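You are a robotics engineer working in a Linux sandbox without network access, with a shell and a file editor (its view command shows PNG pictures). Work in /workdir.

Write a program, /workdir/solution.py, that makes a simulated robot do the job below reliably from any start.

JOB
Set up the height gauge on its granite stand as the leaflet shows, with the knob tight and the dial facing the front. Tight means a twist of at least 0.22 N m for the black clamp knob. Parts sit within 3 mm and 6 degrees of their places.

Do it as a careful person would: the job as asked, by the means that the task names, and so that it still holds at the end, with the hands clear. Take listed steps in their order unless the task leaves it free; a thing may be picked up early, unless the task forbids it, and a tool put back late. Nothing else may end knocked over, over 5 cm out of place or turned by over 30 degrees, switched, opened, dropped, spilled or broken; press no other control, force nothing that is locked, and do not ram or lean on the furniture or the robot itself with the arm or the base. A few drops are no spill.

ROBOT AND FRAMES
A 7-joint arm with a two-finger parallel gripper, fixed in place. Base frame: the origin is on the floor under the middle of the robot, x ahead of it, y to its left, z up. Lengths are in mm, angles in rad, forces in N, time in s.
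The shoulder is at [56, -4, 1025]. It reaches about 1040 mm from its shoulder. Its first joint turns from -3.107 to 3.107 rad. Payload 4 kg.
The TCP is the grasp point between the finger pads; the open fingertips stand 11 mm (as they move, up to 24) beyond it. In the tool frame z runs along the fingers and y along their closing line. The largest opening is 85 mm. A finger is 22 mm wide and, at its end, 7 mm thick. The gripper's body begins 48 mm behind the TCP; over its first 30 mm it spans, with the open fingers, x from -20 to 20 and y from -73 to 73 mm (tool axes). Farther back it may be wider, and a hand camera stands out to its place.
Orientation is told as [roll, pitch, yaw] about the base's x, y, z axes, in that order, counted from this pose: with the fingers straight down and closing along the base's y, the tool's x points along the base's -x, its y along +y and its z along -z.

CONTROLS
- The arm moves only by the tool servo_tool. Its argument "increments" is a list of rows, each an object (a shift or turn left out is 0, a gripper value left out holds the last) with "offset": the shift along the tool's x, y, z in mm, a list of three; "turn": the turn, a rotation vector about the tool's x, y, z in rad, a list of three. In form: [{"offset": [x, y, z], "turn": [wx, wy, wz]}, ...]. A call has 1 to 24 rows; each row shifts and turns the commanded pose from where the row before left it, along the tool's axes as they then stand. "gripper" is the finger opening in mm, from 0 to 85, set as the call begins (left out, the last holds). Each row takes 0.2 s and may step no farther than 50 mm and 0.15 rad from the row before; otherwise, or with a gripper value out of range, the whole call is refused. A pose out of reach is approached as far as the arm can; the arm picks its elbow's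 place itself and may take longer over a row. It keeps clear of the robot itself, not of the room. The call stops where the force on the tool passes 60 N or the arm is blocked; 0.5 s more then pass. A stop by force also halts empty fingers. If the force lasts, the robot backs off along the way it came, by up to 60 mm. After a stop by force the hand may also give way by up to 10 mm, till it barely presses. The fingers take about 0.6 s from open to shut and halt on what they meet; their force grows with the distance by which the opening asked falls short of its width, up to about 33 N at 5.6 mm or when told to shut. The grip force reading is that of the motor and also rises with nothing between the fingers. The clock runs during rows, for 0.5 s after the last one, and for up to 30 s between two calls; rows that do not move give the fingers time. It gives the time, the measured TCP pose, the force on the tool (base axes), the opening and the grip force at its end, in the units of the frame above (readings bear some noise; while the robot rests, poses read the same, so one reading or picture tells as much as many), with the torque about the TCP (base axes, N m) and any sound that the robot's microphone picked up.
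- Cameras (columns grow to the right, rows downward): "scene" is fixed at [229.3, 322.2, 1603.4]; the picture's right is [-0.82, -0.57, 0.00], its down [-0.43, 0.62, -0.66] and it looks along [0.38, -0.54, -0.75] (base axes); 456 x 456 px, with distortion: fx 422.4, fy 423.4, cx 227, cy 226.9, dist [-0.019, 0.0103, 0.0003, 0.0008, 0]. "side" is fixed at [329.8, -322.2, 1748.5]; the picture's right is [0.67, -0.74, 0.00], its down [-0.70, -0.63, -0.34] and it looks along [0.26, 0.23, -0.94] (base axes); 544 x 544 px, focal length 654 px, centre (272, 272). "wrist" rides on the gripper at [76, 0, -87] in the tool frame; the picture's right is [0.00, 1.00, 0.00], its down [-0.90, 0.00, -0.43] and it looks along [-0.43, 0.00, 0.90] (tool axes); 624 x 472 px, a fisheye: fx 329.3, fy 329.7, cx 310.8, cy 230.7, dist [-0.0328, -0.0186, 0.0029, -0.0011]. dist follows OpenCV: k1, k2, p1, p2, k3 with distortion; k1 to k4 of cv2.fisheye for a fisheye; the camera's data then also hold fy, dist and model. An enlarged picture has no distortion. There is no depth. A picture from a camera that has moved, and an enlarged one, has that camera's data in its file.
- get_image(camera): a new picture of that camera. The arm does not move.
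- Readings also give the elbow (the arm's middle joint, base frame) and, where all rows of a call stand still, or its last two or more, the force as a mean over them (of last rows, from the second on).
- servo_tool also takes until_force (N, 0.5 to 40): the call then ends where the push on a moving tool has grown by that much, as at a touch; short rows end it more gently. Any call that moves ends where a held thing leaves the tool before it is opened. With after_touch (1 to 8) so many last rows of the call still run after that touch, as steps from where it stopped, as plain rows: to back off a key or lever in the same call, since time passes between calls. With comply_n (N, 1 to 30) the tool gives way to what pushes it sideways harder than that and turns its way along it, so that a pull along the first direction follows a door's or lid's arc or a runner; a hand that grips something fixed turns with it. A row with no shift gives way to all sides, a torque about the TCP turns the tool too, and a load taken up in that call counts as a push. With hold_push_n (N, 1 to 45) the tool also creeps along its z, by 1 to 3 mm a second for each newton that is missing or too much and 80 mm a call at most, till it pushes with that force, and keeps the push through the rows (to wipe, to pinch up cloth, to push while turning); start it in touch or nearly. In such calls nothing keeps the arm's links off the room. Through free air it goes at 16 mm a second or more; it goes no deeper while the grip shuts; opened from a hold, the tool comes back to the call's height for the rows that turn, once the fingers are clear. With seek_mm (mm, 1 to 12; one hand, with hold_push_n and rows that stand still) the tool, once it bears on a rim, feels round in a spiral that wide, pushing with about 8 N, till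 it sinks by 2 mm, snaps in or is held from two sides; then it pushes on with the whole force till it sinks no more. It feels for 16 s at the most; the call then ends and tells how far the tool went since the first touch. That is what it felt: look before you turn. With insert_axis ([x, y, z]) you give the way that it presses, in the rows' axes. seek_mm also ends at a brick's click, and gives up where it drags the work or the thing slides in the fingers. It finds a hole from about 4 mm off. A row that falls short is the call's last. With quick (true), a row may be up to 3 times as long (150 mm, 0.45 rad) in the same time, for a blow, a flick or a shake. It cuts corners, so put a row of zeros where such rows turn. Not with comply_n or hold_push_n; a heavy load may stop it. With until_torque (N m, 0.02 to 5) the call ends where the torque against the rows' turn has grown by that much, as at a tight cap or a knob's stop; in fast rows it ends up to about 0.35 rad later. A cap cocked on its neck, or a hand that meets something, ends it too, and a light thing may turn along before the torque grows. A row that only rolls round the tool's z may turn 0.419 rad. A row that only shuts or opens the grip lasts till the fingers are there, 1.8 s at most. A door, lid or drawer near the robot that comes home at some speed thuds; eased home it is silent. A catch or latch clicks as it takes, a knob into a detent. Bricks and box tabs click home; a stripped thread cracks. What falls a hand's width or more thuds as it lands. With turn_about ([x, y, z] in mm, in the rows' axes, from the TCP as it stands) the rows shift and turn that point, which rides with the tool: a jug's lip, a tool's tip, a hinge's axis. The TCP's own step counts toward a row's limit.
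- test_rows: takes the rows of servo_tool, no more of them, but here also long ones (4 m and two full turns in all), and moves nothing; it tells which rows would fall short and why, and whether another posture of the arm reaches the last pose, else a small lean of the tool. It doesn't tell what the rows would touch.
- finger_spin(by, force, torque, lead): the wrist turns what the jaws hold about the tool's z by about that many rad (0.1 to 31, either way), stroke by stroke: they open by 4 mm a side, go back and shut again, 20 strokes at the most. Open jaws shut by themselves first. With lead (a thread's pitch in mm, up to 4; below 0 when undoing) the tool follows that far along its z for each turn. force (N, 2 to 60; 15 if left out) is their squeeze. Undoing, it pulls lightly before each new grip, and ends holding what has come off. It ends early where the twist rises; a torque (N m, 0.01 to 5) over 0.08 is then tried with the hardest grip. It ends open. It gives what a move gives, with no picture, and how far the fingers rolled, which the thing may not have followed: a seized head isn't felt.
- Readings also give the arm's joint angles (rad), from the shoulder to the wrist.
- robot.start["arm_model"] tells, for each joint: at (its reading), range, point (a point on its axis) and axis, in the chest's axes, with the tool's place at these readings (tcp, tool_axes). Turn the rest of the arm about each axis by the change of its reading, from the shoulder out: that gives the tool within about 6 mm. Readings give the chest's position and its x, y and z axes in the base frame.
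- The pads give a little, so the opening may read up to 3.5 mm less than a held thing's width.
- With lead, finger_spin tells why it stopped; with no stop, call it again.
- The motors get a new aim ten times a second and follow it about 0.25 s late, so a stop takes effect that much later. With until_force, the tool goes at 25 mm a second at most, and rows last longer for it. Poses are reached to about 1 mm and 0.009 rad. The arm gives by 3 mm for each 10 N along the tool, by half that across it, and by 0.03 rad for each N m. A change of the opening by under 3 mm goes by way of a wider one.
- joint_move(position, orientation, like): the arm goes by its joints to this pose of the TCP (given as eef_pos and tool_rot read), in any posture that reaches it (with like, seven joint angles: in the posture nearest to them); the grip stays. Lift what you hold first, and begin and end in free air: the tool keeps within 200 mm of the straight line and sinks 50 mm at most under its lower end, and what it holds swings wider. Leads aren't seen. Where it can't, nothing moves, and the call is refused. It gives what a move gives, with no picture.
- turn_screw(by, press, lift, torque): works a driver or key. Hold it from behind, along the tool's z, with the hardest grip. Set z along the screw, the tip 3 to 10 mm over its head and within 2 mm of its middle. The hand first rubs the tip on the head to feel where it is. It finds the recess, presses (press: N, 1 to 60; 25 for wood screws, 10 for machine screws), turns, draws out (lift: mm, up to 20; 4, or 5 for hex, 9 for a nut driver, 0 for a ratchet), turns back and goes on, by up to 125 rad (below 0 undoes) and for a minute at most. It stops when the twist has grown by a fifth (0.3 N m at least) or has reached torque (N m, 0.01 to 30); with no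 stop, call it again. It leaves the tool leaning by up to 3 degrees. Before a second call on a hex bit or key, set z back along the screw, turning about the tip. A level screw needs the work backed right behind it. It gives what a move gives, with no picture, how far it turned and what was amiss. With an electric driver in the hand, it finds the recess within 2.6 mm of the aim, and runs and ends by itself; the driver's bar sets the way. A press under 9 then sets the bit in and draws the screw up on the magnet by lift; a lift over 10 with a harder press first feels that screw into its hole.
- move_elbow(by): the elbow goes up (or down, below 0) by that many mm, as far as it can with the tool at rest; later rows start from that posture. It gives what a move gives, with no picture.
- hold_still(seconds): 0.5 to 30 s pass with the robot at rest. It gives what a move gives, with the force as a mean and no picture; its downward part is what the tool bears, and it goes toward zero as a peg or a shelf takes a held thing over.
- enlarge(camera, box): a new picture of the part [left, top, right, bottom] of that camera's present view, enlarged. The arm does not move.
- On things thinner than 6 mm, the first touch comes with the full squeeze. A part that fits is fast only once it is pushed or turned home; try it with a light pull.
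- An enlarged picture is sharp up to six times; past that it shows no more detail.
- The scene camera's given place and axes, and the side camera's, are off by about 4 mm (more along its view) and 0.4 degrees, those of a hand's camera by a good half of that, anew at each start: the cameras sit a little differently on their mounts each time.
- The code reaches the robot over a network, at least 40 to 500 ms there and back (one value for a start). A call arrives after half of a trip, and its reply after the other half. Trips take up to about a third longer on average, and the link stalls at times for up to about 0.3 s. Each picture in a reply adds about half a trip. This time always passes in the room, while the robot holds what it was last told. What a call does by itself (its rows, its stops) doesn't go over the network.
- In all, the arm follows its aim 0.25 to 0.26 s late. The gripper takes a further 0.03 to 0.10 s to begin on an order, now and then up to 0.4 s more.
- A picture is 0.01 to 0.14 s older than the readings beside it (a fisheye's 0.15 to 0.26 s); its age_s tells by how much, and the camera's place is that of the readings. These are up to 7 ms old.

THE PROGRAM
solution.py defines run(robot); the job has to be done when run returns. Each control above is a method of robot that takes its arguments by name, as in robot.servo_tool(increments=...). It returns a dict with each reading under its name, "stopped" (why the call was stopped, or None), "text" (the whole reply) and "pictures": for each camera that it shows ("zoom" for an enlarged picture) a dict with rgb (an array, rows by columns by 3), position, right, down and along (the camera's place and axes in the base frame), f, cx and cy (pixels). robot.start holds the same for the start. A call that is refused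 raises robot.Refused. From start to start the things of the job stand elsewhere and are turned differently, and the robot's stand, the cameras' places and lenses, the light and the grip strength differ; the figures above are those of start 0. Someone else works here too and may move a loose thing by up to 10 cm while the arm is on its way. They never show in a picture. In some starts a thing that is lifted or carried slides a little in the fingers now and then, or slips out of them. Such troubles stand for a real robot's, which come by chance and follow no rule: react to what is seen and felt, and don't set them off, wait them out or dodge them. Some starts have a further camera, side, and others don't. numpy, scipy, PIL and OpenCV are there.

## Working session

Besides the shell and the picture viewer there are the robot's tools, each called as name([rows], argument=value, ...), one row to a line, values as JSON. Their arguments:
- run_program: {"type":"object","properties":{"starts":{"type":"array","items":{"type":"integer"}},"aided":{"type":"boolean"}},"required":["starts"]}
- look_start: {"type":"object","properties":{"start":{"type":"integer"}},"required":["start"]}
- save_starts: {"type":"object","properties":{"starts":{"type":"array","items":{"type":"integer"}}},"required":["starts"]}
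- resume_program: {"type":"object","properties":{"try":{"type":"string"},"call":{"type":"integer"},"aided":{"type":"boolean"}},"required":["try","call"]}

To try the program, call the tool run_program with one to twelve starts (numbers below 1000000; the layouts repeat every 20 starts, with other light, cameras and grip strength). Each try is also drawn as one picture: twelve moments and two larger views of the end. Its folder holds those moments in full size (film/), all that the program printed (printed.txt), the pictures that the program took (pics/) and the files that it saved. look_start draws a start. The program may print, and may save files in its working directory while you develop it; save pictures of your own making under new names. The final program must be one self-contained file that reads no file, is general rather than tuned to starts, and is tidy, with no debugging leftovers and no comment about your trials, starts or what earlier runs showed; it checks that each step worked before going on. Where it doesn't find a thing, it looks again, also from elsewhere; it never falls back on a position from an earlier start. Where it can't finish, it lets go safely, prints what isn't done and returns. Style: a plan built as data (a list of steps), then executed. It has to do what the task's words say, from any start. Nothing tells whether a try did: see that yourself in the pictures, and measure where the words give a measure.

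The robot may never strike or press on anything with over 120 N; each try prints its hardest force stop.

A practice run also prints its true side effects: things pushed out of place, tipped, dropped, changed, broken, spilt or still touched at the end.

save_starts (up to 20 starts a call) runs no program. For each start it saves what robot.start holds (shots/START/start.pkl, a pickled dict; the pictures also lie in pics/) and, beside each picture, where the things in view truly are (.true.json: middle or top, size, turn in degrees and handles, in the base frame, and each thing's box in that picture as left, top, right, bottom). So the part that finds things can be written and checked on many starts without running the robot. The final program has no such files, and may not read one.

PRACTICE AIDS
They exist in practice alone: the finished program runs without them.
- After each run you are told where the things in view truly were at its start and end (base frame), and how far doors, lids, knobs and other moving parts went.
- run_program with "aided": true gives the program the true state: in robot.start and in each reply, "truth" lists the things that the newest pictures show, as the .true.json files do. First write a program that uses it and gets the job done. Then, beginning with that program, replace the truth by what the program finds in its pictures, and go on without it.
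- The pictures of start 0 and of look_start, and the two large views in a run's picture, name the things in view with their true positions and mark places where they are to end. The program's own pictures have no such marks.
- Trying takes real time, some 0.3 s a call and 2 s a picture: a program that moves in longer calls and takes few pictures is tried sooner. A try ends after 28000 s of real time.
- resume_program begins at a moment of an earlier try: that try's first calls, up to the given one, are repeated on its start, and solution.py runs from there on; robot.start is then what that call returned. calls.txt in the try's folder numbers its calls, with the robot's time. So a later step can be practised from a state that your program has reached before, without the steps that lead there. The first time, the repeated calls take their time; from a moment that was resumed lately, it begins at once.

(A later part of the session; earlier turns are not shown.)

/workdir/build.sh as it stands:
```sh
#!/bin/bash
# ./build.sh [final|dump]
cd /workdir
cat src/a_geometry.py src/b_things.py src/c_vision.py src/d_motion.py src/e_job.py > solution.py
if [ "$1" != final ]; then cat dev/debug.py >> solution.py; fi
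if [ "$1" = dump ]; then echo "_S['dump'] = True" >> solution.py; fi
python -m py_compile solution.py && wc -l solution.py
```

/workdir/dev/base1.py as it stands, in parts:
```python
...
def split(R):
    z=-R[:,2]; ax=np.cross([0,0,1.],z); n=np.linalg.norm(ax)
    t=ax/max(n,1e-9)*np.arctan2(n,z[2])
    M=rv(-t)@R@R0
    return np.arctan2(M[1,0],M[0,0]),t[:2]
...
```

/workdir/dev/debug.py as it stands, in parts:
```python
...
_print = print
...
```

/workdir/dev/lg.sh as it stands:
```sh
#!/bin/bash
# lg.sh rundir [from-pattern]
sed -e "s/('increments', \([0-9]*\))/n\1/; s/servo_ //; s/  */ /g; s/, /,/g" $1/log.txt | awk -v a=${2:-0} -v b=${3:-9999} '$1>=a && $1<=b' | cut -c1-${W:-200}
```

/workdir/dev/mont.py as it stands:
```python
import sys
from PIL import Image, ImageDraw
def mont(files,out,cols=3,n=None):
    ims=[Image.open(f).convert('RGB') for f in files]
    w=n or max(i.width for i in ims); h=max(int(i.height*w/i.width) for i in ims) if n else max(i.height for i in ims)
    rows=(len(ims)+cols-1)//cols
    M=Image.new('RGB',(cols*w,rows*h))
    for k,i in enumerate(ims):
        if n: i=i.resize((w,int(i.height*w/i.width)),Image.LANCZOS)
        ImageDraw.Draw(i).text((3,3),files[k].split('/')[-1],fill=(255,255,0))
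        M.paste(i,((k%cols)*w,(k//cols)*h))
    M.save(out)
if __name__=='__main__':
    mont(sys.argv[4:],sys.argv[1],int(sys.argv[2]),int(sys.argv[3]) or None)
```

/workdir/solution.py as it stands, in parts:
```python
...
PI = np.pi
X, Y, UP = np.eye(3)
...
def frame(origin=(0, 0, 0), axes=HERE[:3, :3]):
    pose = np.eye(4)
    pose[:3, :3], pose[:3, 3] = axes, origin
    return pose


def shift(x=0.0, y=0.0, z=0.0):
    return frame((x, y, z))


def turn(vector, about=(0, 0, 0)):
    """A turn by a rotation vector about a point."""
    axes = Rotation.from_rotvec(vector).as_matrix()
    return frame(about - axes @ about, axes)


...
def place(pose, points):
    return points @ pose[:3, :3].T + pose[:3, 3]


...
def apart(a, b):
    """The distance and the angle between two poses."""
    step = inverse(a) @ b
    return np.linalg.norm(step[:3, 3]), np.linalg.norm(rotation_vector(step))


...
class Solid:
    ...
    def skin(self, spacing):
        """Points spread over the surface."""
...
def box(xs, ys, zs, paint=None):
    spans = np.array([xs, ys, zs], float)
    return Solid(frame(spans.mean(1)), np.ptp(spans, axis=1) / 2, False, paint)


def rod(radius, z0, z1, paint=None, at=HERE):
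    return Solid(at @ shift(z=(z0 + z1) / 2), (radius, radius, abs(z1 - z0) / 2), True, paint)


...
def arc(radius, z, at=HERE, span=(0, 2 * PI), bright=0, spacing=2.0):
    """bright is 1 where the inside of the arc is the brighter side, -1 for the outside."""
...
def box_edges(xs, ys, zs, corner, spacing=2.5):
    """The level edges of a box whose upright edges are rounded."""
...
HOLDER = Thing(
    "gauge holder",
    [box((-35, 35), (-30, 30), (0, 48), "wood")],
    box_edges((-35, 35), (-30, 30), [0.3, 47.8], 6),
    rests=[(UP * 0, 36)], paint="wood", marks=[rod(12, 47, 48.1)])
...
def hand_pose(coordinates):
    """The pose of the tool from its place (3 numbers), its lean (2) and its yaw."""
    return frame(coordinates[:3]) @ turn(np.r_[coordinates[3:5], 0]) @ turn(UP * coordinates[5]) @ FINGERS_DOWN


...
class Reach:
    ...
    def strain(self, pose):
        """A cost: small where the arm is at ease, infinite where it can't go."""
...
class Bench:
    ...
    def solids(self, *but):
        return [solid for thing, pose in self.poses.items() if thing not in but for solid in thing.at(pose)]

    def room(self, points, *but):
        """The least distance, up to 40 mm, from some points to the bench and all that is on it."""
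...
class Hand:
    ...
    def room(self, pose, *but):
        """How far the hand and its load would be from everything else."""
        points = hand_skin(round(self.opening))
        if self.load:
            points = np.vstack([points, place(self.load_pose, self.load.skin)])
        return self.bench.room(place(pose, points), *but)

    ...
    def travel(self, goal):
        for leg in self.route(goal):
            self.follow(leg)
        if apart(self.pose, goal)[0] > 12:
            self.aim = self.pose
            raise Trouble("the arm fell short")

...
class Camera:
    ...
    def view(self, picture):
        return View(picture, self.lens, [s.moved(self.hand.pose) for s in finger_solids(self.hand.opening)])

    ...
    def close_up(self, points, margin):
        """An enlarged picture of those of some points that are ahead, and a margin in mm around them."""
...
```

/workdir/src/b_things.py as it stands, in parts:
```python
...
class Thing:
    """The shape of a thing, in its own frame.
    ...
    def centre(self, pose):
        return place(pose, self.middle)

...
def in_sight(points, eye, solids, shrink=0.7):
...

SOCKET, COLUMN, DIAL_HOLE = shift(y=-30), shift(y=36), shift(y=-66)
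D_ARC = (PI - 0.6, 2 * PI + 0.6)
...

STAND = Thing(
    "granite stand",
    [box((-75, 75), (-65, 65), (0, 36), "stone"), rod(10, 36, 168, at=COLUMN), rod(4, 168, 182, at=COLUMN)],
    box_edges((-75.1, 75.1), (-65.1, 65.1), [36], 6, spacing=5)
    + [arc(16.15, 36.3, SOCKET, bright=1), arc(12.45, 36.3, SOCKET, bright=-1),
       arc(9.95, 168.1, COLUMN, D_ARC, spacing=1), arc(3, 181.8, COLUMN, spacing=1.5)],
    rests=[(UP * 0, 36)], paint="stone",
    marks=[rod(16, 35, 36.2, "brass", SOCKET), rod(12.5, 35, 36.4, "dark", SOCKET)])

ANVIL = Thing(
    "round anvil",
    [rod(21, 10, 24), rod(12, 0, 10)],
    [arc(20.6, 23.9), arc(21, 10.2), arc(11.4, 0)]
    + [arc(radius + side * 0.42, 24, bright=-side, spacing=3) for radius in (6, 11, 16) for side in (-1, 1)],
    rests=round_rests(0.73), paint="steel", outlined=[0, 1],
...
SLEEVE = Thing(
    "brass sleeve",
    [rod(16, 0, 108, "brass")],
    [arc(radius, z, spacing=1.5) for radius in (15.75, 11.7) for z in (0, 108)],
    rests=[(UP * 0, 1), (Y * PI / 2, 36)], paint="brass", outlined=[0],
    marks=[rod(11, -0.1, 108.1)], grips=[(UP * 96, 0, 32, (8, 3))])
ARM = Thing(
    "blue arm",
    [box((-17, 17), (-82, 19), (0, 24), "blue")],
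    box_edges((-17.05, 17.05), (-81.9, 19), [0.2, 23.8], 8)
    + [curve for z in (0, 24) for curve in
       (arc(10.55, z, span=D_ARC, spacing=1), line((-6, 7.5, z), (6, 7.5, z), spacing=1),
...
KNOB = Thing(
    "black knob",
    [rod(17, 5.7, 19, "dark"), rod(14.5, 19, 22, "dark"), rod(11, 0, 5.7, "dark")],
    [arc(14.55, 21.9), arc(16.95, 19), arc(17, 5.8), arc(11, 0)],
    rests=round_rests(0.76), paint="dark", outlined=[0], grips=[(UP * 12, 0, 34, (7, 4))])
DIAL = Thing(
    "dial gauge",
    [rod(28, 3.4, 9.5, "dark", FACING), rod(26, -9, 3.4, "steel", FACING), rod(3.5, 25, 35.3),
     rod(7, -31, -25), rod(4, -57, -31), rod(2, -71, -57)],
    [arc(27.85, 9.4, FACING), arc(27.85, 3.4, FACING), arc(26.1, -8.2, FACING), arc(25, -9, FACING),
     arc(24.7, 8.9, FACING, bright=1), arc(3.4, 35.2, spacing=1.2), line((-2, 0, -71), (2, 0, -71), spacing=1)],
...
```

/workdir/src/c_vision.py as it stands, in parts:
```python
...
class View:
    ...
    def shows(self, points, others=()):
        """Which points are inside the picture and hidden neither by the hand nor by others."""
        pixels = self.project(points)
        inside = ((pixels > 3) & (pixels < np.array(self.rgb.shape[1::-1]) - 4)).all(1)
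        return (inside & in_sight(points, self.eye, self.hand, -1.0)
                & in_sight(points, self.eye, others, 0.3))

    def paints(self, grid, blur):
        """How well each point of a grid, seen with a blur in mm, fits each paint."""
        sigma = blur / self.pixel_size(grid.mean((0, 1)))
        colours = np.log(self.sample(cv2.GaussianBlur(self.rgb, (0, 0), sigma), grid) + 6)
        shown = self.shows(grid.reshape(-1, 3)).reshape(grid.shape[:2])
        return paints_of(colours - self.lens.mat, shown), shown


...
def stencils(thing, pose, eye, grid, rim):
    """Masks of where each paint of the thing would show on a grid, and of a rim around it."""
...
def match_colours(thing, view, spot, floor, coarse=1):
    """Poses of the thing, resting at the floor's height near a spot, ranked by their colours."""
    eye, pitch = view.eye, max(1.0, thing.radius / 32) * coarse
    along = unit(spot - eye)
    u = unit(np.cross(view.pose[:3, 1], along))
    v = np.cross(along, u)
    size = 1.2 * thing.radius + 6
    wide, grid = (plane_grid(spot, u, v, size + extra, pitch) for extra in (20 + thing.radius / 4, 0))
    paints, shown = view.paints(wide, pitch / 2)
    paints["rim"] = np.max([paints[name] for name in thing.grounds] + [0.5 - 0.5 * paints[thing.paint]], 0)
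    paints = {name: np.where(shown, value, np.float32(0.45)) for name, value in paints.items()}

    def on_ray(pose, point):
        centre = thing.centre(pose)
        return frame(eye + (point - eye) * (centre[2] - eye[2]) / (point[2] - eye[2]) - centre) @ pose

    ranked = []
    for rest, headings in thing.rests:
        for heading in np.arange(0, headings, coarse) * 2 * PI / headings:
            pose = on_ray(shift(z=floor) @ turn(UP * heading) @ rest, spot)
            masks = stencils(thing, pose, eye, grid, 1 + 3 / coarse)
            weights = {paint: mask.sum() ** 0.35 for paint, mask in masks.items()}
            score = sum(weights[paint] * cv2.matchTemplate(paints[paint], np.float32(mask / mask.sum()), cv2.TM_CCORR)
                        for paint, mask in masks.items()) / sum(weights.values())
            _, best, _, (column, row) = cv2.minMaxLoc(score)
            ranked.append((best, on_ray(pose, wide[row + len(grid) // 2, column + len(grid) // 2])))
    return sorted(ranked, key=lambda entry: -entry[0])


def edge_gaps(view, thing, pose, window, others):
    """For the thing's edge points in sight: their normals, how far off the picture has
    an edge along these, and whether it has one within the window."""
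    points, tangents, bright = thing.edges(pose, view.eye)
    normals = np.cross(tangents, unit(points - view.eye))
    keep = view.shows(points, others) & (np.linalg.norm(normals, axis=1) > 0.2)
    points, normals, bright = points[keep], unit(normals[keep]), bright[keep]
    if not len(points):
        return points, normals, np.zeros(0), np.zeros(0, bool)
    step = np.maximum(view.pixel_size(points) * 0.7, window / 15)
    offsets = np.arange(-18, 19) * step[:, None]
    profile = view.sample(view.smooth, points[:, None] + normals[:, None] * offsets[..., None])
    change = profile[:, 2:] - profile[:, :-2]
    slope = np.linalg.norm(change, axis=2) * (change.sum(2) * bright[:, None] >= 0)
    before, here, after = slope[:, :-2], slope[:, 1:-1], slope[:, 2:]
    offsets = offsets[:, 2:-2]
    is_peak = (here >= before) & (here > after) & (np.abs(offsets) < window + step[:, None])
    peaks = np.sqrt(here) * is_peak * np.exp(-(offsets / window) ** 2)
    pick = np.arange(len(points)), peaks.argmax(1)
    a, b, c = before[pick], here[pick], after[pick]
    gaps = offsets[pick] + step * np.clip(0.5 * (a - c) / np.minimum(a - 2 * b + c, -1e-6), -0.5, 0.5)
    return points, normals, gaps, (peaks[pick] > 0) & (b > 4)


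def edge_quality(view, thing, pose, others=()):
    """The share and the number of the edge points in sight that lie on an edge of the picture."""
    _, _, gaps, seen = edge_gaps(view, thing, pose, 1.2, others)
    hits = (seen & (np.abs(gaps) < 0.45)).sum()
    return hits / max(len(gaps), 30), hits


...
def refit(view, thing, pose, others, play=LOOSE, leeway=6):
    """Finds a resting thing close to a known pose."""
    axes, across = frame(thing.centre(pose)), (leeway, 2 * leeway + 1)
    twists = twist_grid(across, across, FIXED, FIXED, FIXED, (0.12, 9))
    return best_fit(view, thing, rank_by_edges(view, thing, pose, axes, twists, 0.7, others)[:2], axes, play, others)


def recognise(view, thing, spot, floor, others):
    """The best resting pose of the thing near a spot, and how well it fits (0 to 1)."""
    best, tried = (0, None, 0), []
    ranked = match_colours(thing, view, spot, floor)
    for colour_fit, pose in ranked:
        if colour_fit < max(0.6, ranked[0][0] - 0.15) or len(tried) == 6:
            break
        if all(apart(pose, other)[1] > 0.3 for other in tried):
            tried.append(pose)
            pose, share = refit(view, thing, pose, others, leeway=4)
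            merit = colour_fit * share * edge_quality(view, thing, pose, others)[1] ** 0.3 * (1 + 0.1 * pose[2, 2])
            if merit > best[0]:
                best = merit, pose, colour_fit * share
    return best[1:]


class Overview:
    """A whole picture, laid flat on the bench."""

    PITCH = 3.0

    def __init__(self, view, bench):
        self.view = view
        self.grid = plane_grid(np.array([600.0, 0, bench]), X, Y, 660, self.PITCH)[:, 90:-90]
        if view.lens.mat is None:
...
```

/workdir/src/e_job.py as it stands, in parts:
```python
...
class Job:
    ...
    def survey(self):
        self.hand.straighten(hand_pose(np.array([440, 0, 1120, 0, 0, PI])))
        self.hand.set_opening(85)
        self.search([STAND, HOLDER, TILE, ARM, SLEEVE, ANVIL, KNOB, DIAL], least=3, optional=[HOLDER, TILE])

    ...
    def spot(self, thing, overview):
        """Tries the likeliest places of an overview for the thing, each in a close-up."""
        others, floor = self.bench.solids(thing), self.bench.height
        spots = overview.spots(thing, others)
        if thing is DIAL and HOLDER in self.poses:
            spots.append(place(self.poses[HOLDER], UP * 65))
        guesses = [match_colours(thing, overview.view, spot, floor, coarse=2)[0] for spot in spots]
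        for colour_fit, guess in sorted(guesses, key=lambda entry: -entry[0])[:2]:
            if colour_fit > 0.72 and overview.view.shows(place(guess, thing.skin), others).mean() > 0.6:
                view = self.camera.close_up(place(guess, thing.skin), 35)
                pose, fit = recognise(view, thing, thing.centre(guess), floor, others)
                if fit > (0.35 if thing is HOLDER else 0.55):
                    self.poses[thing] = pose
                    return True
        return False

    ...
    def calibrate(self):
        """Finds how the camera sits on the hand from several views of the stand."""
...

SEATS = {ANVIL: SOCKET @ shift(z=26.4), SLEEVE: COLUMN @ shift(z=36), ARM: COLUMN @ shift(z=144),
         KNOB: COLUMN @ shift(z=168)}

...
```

View /workdir/start0/pics/000_scene.png

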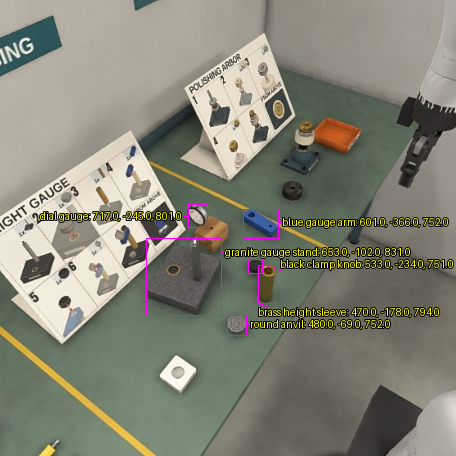

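```bash
cd /workdir && cat dev/bundle.py dev/t8.py; cat solution.py | tail -40
```

```text
from lib import *
import copy
def bundle(make,P,free,obs,lens,mount=True,windows=(2,2,1.5,1,1,.7,.6,.5,.5),pose_play=(20,20,20,.0005,.0005,.5)):
    """make(P)->Thing-like curves array; obs: list of (view,key,others); poses: dict key->pose"""
    base,obs,poses=obs
    keys=list(poses); names=list(free)
    for w in windows:
        A=[];b=[]
        C=np.vstack(make(P)); D=[(np.vstack(make({**P,n:P[n]+1e-4}))[:,:3]-C[:,:3])/1e-4 for n in names]
        for v,k,others in obs:
            pose=poses[k]; t=copy.copy(base); t.curves=C; t.outlined=[]
            pts,nr,gap,seen=edge_gaps(v,t,pose,w,others)
            if not len(pts): continue
            loc=place(inverse(pose),pts); idx=((loc[:,None]-C[None,:,:3])**2).sum(2).argmin(1)
            J=np.zeros((len(pts),6+6*len(keys)+len(names)))
            J[:,:6]=-leverage(pts,nr,v.pose); i=6+6*keys.index(k); J[:,i:i+6]=leverage(pts,nr,pose)
            for j,d in enumerate(D): J[:,6+6*len(keys)+j]=((d[idx]@pose[:3,:3].T)*nr).sum(1)
            A.append(J[seen]); b.append(gap[seen])
        A=np.vstack(A); b=np.concatenate(b); x=np.zeros(A.shape[1])
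        play=np.r_[np.array([3,3,3,.01,.01,.01])*(1 if mount else 1e-5),np.tile(pose_play,len(keys)),[2]*len(names)]
        for s in (.6,.4,.3,.25,.25):
            W=A.T*30/(1+((b-A@x)/(s*w))**2)**2; H=W@A+np.diag(play**-2.); x=np.linalg.solve(H,W@b)
        lens.mount=lens.mount@twist(x[:6])
        for i,k in enumerate(keys): poses[k]=poses[k]@twist(x[6+6*i:12+6*i])
        for j,n in enumerate(names): P[n]+=x[6+6*len(keys)+j]
    sd=np.sqrt(np.diag(np.linalg.inv(H)))
    print('med resid %.3f'%np.median(np.abs(b)),'mount',six(lens.mount),sd[:3]); print(' '.join('%s %.2f(%.2f)'%(n,P[n],sd[6+6*len(keys)+j]) for j,n in enumerate(names)))
    t=copy.copy(base); t.curves=np.vstack(make(P)); return t
from bundle import *
def make(P):
    S=shift(y=P['sy']);C=shift(y=P['cy'])
    def A(r,n,z,at,span=(0,2*PI),bright=0): return arc(r,z,at,span,bright,spacing=max(r,6)*(span[1]-span[0])/(n+.5))
    return box_edges((-P['x'],P['x']),(-P['y'],P['y']),[P['top']],6,spacing=5.01)+[A(P['ro'],50,P['ring'],S,bright=1),A(P['ri'],40,P['ring'],S,bright=-1),A(P['rc'],44,P['col'],C,D_ARC),A(P['rs'],25,182,C),line((-5.5,P['flat'],P['col']),(5.5,P['flat'],P['col']),C,1)]
for s in (21,27):
    lens=Lens(); L=pickle.load(open(f'/workdir/runs/013_start{s}/side.pkl','rb'))
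    obs=[(View(d['picture'],lens,[Solid(*x) for x in d['hand']]),'s',[Solid(*x) for x in d['others']]) for d in L]
    P=dict(x=74.5,y=64.5,top=37.7,ring=38,ro=16,ri=12.45,rc=9.7,col=168.7,rs=3,sy=-30,cy=35.5,flat=6.3)
    poses={'s':L[0]['st']}; pp=(20,20,20,1e-6,1e-6,.5)
    base=copy.copy(STAND); base.solids=[box((-74.5,74.5),(-64.5,64.5),(0,37.7)),rod(9.7,36,168.5,at=shift(y=35.5)),rod(4,168,181,at=shift(y=35.5))]
    bundle(make,P,[],(base,obs,poses),lens,windows=(7,6,5,4,3,2),pose_play=pp)
    t=bundle(make,P,P,(base,obs,poses),lens,pose_play=pp)
    print(six(poses['s']),L[0]['st'][:3,3])
show([draw(v,t,poses['s'],o) for v,k,o in obs][4:16],4,400)
        reply = self.robot.enlarge(camera="wrist", box=[*corner.tolist(), *(corner + side).tolist()])
        return self.view(reply["pictures"]["zoom"])

    def viewpoint(self, thing, pose, distance, roll=0.0, lean=0.2):
        """A pose of the hand that shows the thing well, near to a wished roll and outward lean."""
        reach, centre = self.hand.reach, thing.centre(pose)
        azimuth = reach.azimuth(centre)
        side = np.array([np.sin(azimuth), -np.cos(azimuth)])
        target = place(self.seat, np.array([0, -0.1, 1]) * distance)
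        points, others = place(pose, thing.skin[::7]), self.hand.bench.solids(thing)
        options = []
        for yaw, tip, extra in itertools.product(np.linspace(-2, 2, 11), np.linspace(-0.15, 0.6, 6), (1, 1.3)):
            option = hand_pose(np.r_[centre, side * tip, azimuth + PI + yaw]) @ frame(-target * extra)
            hidden = 1 - in_sight(points, (option @ self.seat)[:3, 3], others).mean()
            options.append((reach.strain(option) + abs(yaw - roll) + 3 * abs(tip - lean) + 8 * hidden + 3 * extra, option))
        for cost, option in sorted(options, key=lambda entry: entry[0]):
            if cost < np.inf and self.hand.room(option) > 25:
                return option
        raise Trouble(f"the {thing.name} can't be looked at")

def run(robot):
    import pickle
    b=Bench(740); h=Hand(robot,b); c=Camera(robot,h)
    h.straighten(hand_pose(np.array([440, 0, 1120, 0, 0, PI])))
    h.travel(hand_pose(np.array([440,0,1090,0,-.44,PI])))
    r=robot.get_image(camera='wrist'); T={t['name']:t for t in r['truth']}
    for ends in Overview(c.whole(),740).boards: b.add_board(*ends)
    for th,n in {STAND:'granite gauge stand',DIAL:'dial gauge',SLEEVE:'brass height sleeve',HOLDER:'gauge holder'}.items():
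        R=turn(UP*np.radians(T[n]['yaw'])); b.poses[th]=frame(np.array(T[n]['centre'])-th.centre(R))@R
    out=[]
    for yaw in (-2.2,-1.5,-.7,0,.7,1.5,2.2):
      for tip,d,z in ((.7,300,90),(.2,260,90),(-.35,320,90),(.5,170,172)):
        P=place(b.poses[STAND],np.array([0,15 if z<100 else 36,z]))
        o=hand_pose(np.r_[P,0,0,PI+yaw])@turn(Y*-tip)
        o=o@frame(-place(c.seat,np.array([0,-.1,1])*d))
        if h.room(o)<25 or h.reach.strain(o)>7: continue
        h.travel(o); v=c.close_up(place(b.poses[STAND],STAND.skin) if z<100 else P[None],10 if z<100 else 25)
        out.append(dict(picture=v.picture,hand=[(s.pose,s.half,s.is_round) for s in v.hand],others=[(s.pose,s.half,s.is_round) for s in b.solids(STAND)],st=b.poses[STAND]))
    print(len(out))
    pickle.dump(out,open('side.pkl','wb'))
```

```bash
cd /workdir && python - <<'E'
import re
p='src/b_things.py'; s=open(p).read()
s=s.replace("SOCKET, COLUMN, DIAL_HOLE = shift(y=-30), shift(y=36), shift(y=-66)","SOCKET, COLUMN, DIAL_HOLE = shift(y=-30), shift(y=35), shift(y=-65)")
old=s[s.index('STAND = Thing('):s.index('ANVIL = Thing(')]
new='''STAND = Thing(
    "granite stand",
    [box((-75, 75), (-65, 65), (0, 38), "stone"), rod(10, 38, 168.7, at=COLUMN), rod(4, 168.7, 182, at=COLUMN)],
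    box_edges((-74.6, 74.6), (-64.6, 64.6), [37.4], 6, spacing=5)
    + [arc(16.05, 37.9, SOCKET, bright=1), arc(12.3, 37.9, SOCKET, bright=-1),
       arc(9.75, 168.7, COLUMN, D_ARC, spacing=1), arc(3, 182, COLUMN, spacing=1.5)],
    rests=[(UP * 0, 36)], paint="stone",
    marks=[rod(16, 37, 38.2, "brass", SOCKET), rod(12.5, 37, 38.4, "dark", SOCKET)])

'''
s=s.replace(old,new)
open(p,'w').write(s)
p='src/e_job.py'; s=open(p).read()
s=s.replace("""SEATS = {ANVIL: SOCKET @ shift(z=26.4), SLEEVE: COLUMN @ shift(z=36), ARM: COLUMN @ shift(z=144),
         KNOB: COLUMN @ shift(z=168)}""","""SEATS = {ANVIL: SOCKET @ shift(z=28), SLEEVE: COLUMN @ shift(z=38), ARM: COLUMN @ shift(z=146),
         KNOB: COLUMN @ shift(z=170)}""")
open(p,'w').write(s)
E
./build.sh && cat >> solution.py <<'E'

def _gather(robot):
    job = Job(robot); job.survey(); job.calibrate()
    h, c, b = job.hand, job.camera, job.bench
    out = {}
    for th in (ARM, KNOB, ANVIL, DIAL, SLEEVE, STAND):
        L = out[th.name] = []
        P = th.centre(b.poses[th]); first = True
        for yaw in (-2.3, -1.2, 0, 1.2, 2.3):
            for tip, d in ((.1, 200), (-.45, 230), (.7, 230), (-.8, 260)):
                d += 100 * (th is STAND) + 30 * (th is SLEEVE)
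                o = hand_pose(np.r_[P, 0, 0, PI + yaw]) @ turn(Y * -tip)
                o = o @ frame(-place(c.seat, np.array([0, -.1, 1]) * d))
                if h.room(o) < 22 or h.reach.strain(o) > 6: continue
                if in_sight(place(b.poses[th], th.skin), (o @ c.seat)[:3, 3], b.solids(th)).mean() < .8: continue
                try: h.travel(o)
                except Trouble: continue
                v = c.close_up(place(b.poses[th], th.skin), 10)
                L.append(dict(picture=v.picture, hand=[(s.pose, s.half, s.is_round) for s in v.hand], others=[(s.pose, s.half, s.is_round) for s in b.solids(th)], st=b.poses[th], mount=c.lens.mount, mat=c.lens.mat))
        _print(th.name, len(L))
    _pickle.dump(out, open('parts.pkl', 'wb'))
_run = _gather
E
```

```text
1265 solution.py
```

run_program(starts=[21,27], aided=true)

```text
start 21: the program ran to its end; ended at 71 s after 33 calls; force stops 0; side effects: none; picture: runs/014_start21/film.png
truly, at the start (base frame, mm): granite gauge stand middle [550.0, -4.0, 831.0], turned -96.0 degrees; round anvil middle [513.0, 234.0, 752.0], turned 22.0 degrees; brass height sleeve middle [617.0, 163.0, 794.0], turned -152.0 degrees; blue gauge arm middle [388.0, -7.0, 752.0], turned -107.0 degrees; dial gauge middle [582.0, -182.0, 801.0], turned -106.0 degrees; black clamp knob middle [426.0, -210.0, 751.0], turned -104.0 degrees; gauge holder middle [582.0, -182.0, 764.0], turned -106.0 degrees; worn felt middle [490.0, -430.0, 752.0], turned -90.0 degrees; leaflet middle [779.0, -58.0, 873.0], turned -88.0 degrees; brass hand nut middle [540.0, -580.0, 869.0], turned -90.0 degrees; steel flange middle [540.0, -580.0, 854.0], turned -90.0 degrees; new felt middle [540.0, -580.0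, 836.0], turned -90.0 degrees
truly, at the end (base frame, mm): granite gauge stand middle [550.0, -4.0, 831.0], turned -96.0 degrees; round anvil middle [513.0, 234.0, 752.0], turned 22.0 degrees; brass height sleeve middle [617.0, 163.0, 794.0], turned -152.0 degrees; blue gauge arm middle [388.0, -7.0, 752.0], turned -107.0 degrees; dial gauge middle [582.0, -182.0, 801.0], turned -106.0 degrees; black clamp knob middle [426.0, -210.0, 751.0], turned -104.0 degrees; anvil holder middle [420.0, 190.0, 747.0], turned -90.0 degrees; blue hose plug middle [375.0, 445.0, 748.0], turned -176.0 degrees; green hose plug middle [425.0, 445.0, 748.0], turned -176.0 degrees; red hose plug middle [475.0, 445.0, 748.0], turned -176.0 degrees
 in _gather
    job = Job(robot); job.survey(); job.calibrate()
                      ~~~~~~~~~~^^
  File "solution.py", line 941, in survey
    self.search([STAND, HOLDER, TILE, ARM, SLEEVE, ANVIL, KNOB, DIAL], least=3, optional=[HOLDER, TILE])
    ~~~~~~~~~~~^^^^^^^^^^^^^^^^^^^^^^^^^^^^^^^^^^^^^^^^^^^^^^^^^^^^^^^^^^^^^^^^^^^^^^^^^^^^^^^^^^^^^^^^^
  File "solution.py", line 1232, in g
    r = f(self, *a, **k)
  File "solution.py", line 954, in search
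    raise Trouble("not found: " + ", ".join(thing.name for thing in things if thing not in optional))
<run_path>.Trouble: not found: dial gauge

start 27: the program ran to its end; ended at 101 s after 48 calls; force stops 0; side effects: none; picture: runs/014_start27/film.png
truly, at the start (base frame, mm): granite gauge stand middle [570.0, -1.0, 831.0], turned -106.0 degrees; round anvil middle [583.0, 266.0, 752.0], turned -32.0 degrees; brass height sleeve middle [486.0, -181.0, 794.0], turned 76.0 degrees; blue gauge arm middle [396.0, 4.0, 752.0], turned 1.0 degrees; dial gauge middle [602.0, -162.0, 801.0], turned -108.0 degrees; black clamp knob middle [568.0, -271.0, 751.0], turned -132.0 degrees; worn felt middle [540.0, -480.0, 752.0], turned -90.0 degrees
truly, at the end (base frame, mm): granite gauge stand middle [570.0, -1.0, 831.0], turned -106.0 degrees; round anvil middle [583.0, 266.0, 752.0], turned -32.0 degrees; brass height sleeve middle [486.0, -181.0, 794.0], turned 76.0 degrees; blue gauge arm middle [396.0, 4.0, 752.0], turned 1.0 degrees; dial gauge middle [602.0, -162.0, 801.0], turned -108.0 degrees; black clamp knob middle [568.0, -271.0, 751.0], turned -132.0 degrees; anvil holder middle [470.0, 140.0, 747.0], turned -90.0 degrees; blue hose plug middle [425.0, 395.0, 748.0], turned -176.0 degrees; green hose plug middle [475.0, 395.0, 748.0], turned -176.0 degrees; red hose plug middle [525.0, 395.0, 748.0], turned -176.0 degrees; yellow hose plug middle [575.0, 395.0, 748.0], turned -176.0 degrees
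    job = Job(robot); job.survey(); job.calibrate()
                      ~~~~~~~~~~^^
  File "solution.py", line 941, in survey
    self.search([STAND, HOLDER, TILE, ARM, SLEEVE, ANVIL, KNOB, DIAL], least=3, optional=[HOLDER, TILE])
    ~~~~~~~~~~~^^^^^^^^^^^^^^^^^^^^^^^^^^^^^^^^^^^^^^^^^^^^^^^^^^^^^^^^^^^^^^^^^^^^^^^^^^^^^^^^^^^^^^^^^
  File "solution.py", line 1232, in g
    r = f(self, *a, **k)
  File "solution.py", line 954, in search
    raise Trouble("not found: " + ", ".join(thing.name for thing in things if thing not in optional))
<run_path>.Trouble: not found: black knob, dial gauge
```

```bash
cd /workdir; for s in 21 27; do dev/lg.sh runs/014_start$s | grep -v "\. n[0-9]* p" | head -40; done; ls runs/014_start27
```

```text
 2 9.8 . joint_ ('position',[440.0,0.0,1120.0]) ('orientation',[0.0,0.0,3.141592653589793]) ('like',[0,0.2,0,1.4,0,1.5,0]) p [440.2,0.0,1119.8] F [0.1,-0.1,0.0] T [-0.01,0.01,0.0] w 85.2 
 3 11.0 . n3 ('gripper',85.0) p [440.3,0.0,1119.6] F [-0.9,-0.4,-0.3] T [0.02,-0.05,-0.04] w 85.2 
 3 11.0 >> search
 7 14.3 recognise granite stand 0.78 [552.45 -3.12 828.49] yaw -96.7 tilt 0.1 | true [550.0,-4.0,831.0] -96.0 0
 8 14.3 recognise gauge holder 0.65 [ 585. -182.83 760.18] yaw 74.3 tilt 0.7 | true [582.0,-182.0,764.0] -106.0 0
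 9 14.3 recognise anvil holder 0.82 [423.07 189.99 747. ] yaw 89.9 tilt 0.1 | true [420.0,190.0,747.0] -90.0 0
 10 14.3 recognise blue arm 0.82 [389.88 -6.46 750.79] yaw -106.6 tilt 1.9 | true [388.0,-7.0,752.0] -107.0 0
 11 14.3 recognise brass sleeve 0.87 [620.5 164.4 789.36] yaw 1.7 tilt 0.3 | true [617.0,163.0,794.0] -152.0 0
 12 14.3 recognise round anvil 0.90 [516.01 235.24 749.1 ] yaw -0.0 tilt 0.1 | true [513.0,234.0,752.0] 22.0 0
 13 14.3 recognise black knob 0.40 [ 427.58 -206.99 755.32] yaw -10.2 tilt 42.2 | true [426.0,-210.0,751.0] -104.0 0
 14 14.3 recognise black knob 0.25 [276.02 -26.99 756.83] yaw 95.3 tilt 90.1 | true [426.0,-210.0,751.0] -104.0 0
 18 28.9 recognise black knob 0.86 [ 428.68 -209.58 749.85] yaw -0.1 tilt 0.7 | true [426.0,-210.0,751.0] -104.0 0
 33 70.6 Traceback (most recent call last):
 33 70.6 END round anvil [-232.52 -34.15 -28.12] [-0.09 -0.01 96.73]
 33 70.6 END brass sleeve [-174.17 12.81 -39.92] [-0.3 -0.07 98.44]
 33 70.6 END blue arm [ 28.02 -164.85 -144.14] [ 0.94 -1.54 -9.87]
 33 70.6 END black knob [ 219.53 -133.57 -168.9 ] [ 0.19 -0.79 96.64]
 33 70.6 cpu 26.045422547
 2 8.6 . joint_ ('position',[440.0,0.0,1120.0]) ('orientation',[0.0,0.0,3.141592653589793]) ('like',[0,0.2,0,1.4,0,1.5,0]) p [440.3,0.0,1119.9] F [0.0,0.0,0.3] T [-0.01,0.01,-0.02] w 85.3 
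 3 9.9 . n3 ('gripper',85.0) p [440.3,-0.1,1119.9] F [0.4,0.4,-0.9] T [0.0,-0.01,-0.01] w 85.3 
 3 9.9 >> search
 7 13.6 recognise granite stand 0.84 [570.37 0.76 826.63] yaw -106.0 tilt 0.1 | true [570.0,-1.0,831.0] -106.0 0
 8 13.6 recognise gauge holder 0.53 [ 601.56 -160.11 762.13] yaw 71.9 tilt 0.4 | true [602.0,-162.0,764.0] -108.0 0
 9 13.6 recognise anvil holder 0.95 [470.69 141.07 747.46] yaw 89.9 tilt 0.4 | true [470.0,140.0,747.0] -90.0 0
 10 13.6 recognise blue arm 0.90 [396.33 6.08 748.23] yaw 1.0 tilt 2.2 | true [396.0,4.0,752.0] 1.0 0
 11 13.6 recognise brass sleeve 0.74 [ 486.45 -177.5 792.61] yaw -1.7 tilt 0.2 | true [486.0,-181.0,794.0] 76.0 0
 12 13.6 recognise round anvil 0.84 [583.38 266.97 750.06] yaw -0.0 tilt 0.6 | true [583.0,266.0,752.0] -32.0 0
 13 13.6 recognise black knob 0.31 [ 569.01 -264.27 755.69] yaw -55.7 tilt 35.4 | true [568.0,-271.0,751.0] -132.0 0
 14 13.6 recognise black knob 0.19 [330.83 -57.12 755.56] yaw -141.0 tilt 41.3 | true [568.0,-271.0,751.0] -132.0 0
 15 13.6 recognise dial gauge 0.06 [298.34 118.26 749.08] yaw 70.3 tilt 84.9 | true [602.0,-162.0,801.0] -108.0 0
 19 34.3 recognise black knob 0.46 [ 564.58 -268.6 755.08] yaw -23.8 tilt 34.8 | true [568.0,-271.0,751.0] -132.0 0
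 20 34.3 recognise black knob 0.19 [ 329.36 -198.11 755.54] yaw 72.3 tilt 44.4 | true [568.0,-271.0,751.0] -132.0 0
 24 45.9 recognise black knob 0.22 [328.77 145.69 755.16] yaw 156.8 tilt 38.4 | true [568.0,-271.0,751.0] -132.0 0
 25 45.9 recognise black knob 0.27 [320.6 112.3 756.74] yaw 149.4 tilt 92.2 | true [568.0,-271.0,751.0] -132.0 0
 26 45.9 recognise dial gauge 0.15 [304.63 82.2 749.78] yaw -38.4 tilt 87.4 | true [602.0,-162.0,801.0] -108.0 0
 30 60.6 recognise black knob 0.53 [ 570.78 -267.18 755.57] yaw -160.7 tilt 39.5 | true [568.0,-271.0,751.0] -132.0 0
 34 70.4 recognise black knob 0.24 [693.56 517.99 756.99] yaw -178.1 tilt 89.5 | true [568.0,-271.0,751.0] -132.0 0
 35 70.4 recognise black knob 0.23 [704.12 430.34 755.66] yaw 66.2 tilt 39.2 | true [568.0,-271.0,751.0] -132.0 0
 39 80.8 recognise black knob 0.41 [ 565.13 -270.02 755.38] yaw -1.8 tilt 36.8 | true [568.0,-271.0,751.0] -132.0 0
 40 80.8 recognise black knob 0.23 [ 333.06 -110.54 756.47] yaw 179.7 tilt 78.7 | true [568.0,-271.0,751.0] -132.0 0
 41 80.8 recognise dial gauge 0.01 [290.06 134.61 749.25] yaw -88.1 tilt 90.0 | true [602.0,-162.0,801.0] -108.0 0
 45 93.3 recognise black knob 0.27 [327.34 69.68 756.96] yaw -45.3 tilt 87.6 | true [568.0,-271.0,751.0] -132.0 0
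 46 93.3 recognise black knob 0.27 [301.68 128.79 756.88] yaw 26.1 tilt 89.8 | true [568.0,-271.0,751.0] -132.0 0
 47 93.3 recognise dial gauge 0.01 [284. 237.95 749.34] yaw -62.5 tilt 89.7 | true [602.0,-162.0,801.0] -108.0 0
 48 93.3 recognise dial gauge 0.01 [290.89 323.91 749.25] yaw -87.0 tilt 90.0 | true [602.0,-162.0,801.0] -108.0 0
 48 93.3 Traceback (most recent call last):
 48 93.3 END round anvil [-259.27 -30.67 -26.06] [ -0.69 -0.22 105.95]
 48 93.3 END brass sleeve [194.79 -66.36 -34.78] [ -0.11 -0.39 104.23]
 48 93.3 END blue arm [ 13.23 -212.57 -146.89] [ -1.15 -2.49 106.93]
 48 93.3 cpu 45.352856113
calls.txt
f007_stand_rec.jpg
f008_holder_rec.jpg
f009_holder_rec.jpg
f010_arm_rec.jpg
f011_sleeve_rec.jpg
f012_anvil_rec.jpg
f013_knob_rec.jpg
f014_knob_rec.jpg
f015_gauge_rec.jpg
f019_knob_rec.jpg
f020_knob_rec.jpg
f024_knob_rec.jpg
f025_knob_rec.jpg
f026_gauge_rec.jpg
f030_knob_rec.jpg
f034_knob_rec.jpg
f035_knob_rec.jpg
f039_knob_rec.jpg
f040_knob_rec.jpg
f041_gauge_rec.jpg
f045_knob_rec.jpg
f046_knob_rec.jpg
f047_gauge_rec.jpg
f048_gauge_rec.jpg
film
film.png
log.txt
pics
printed.txt
solution.py
```

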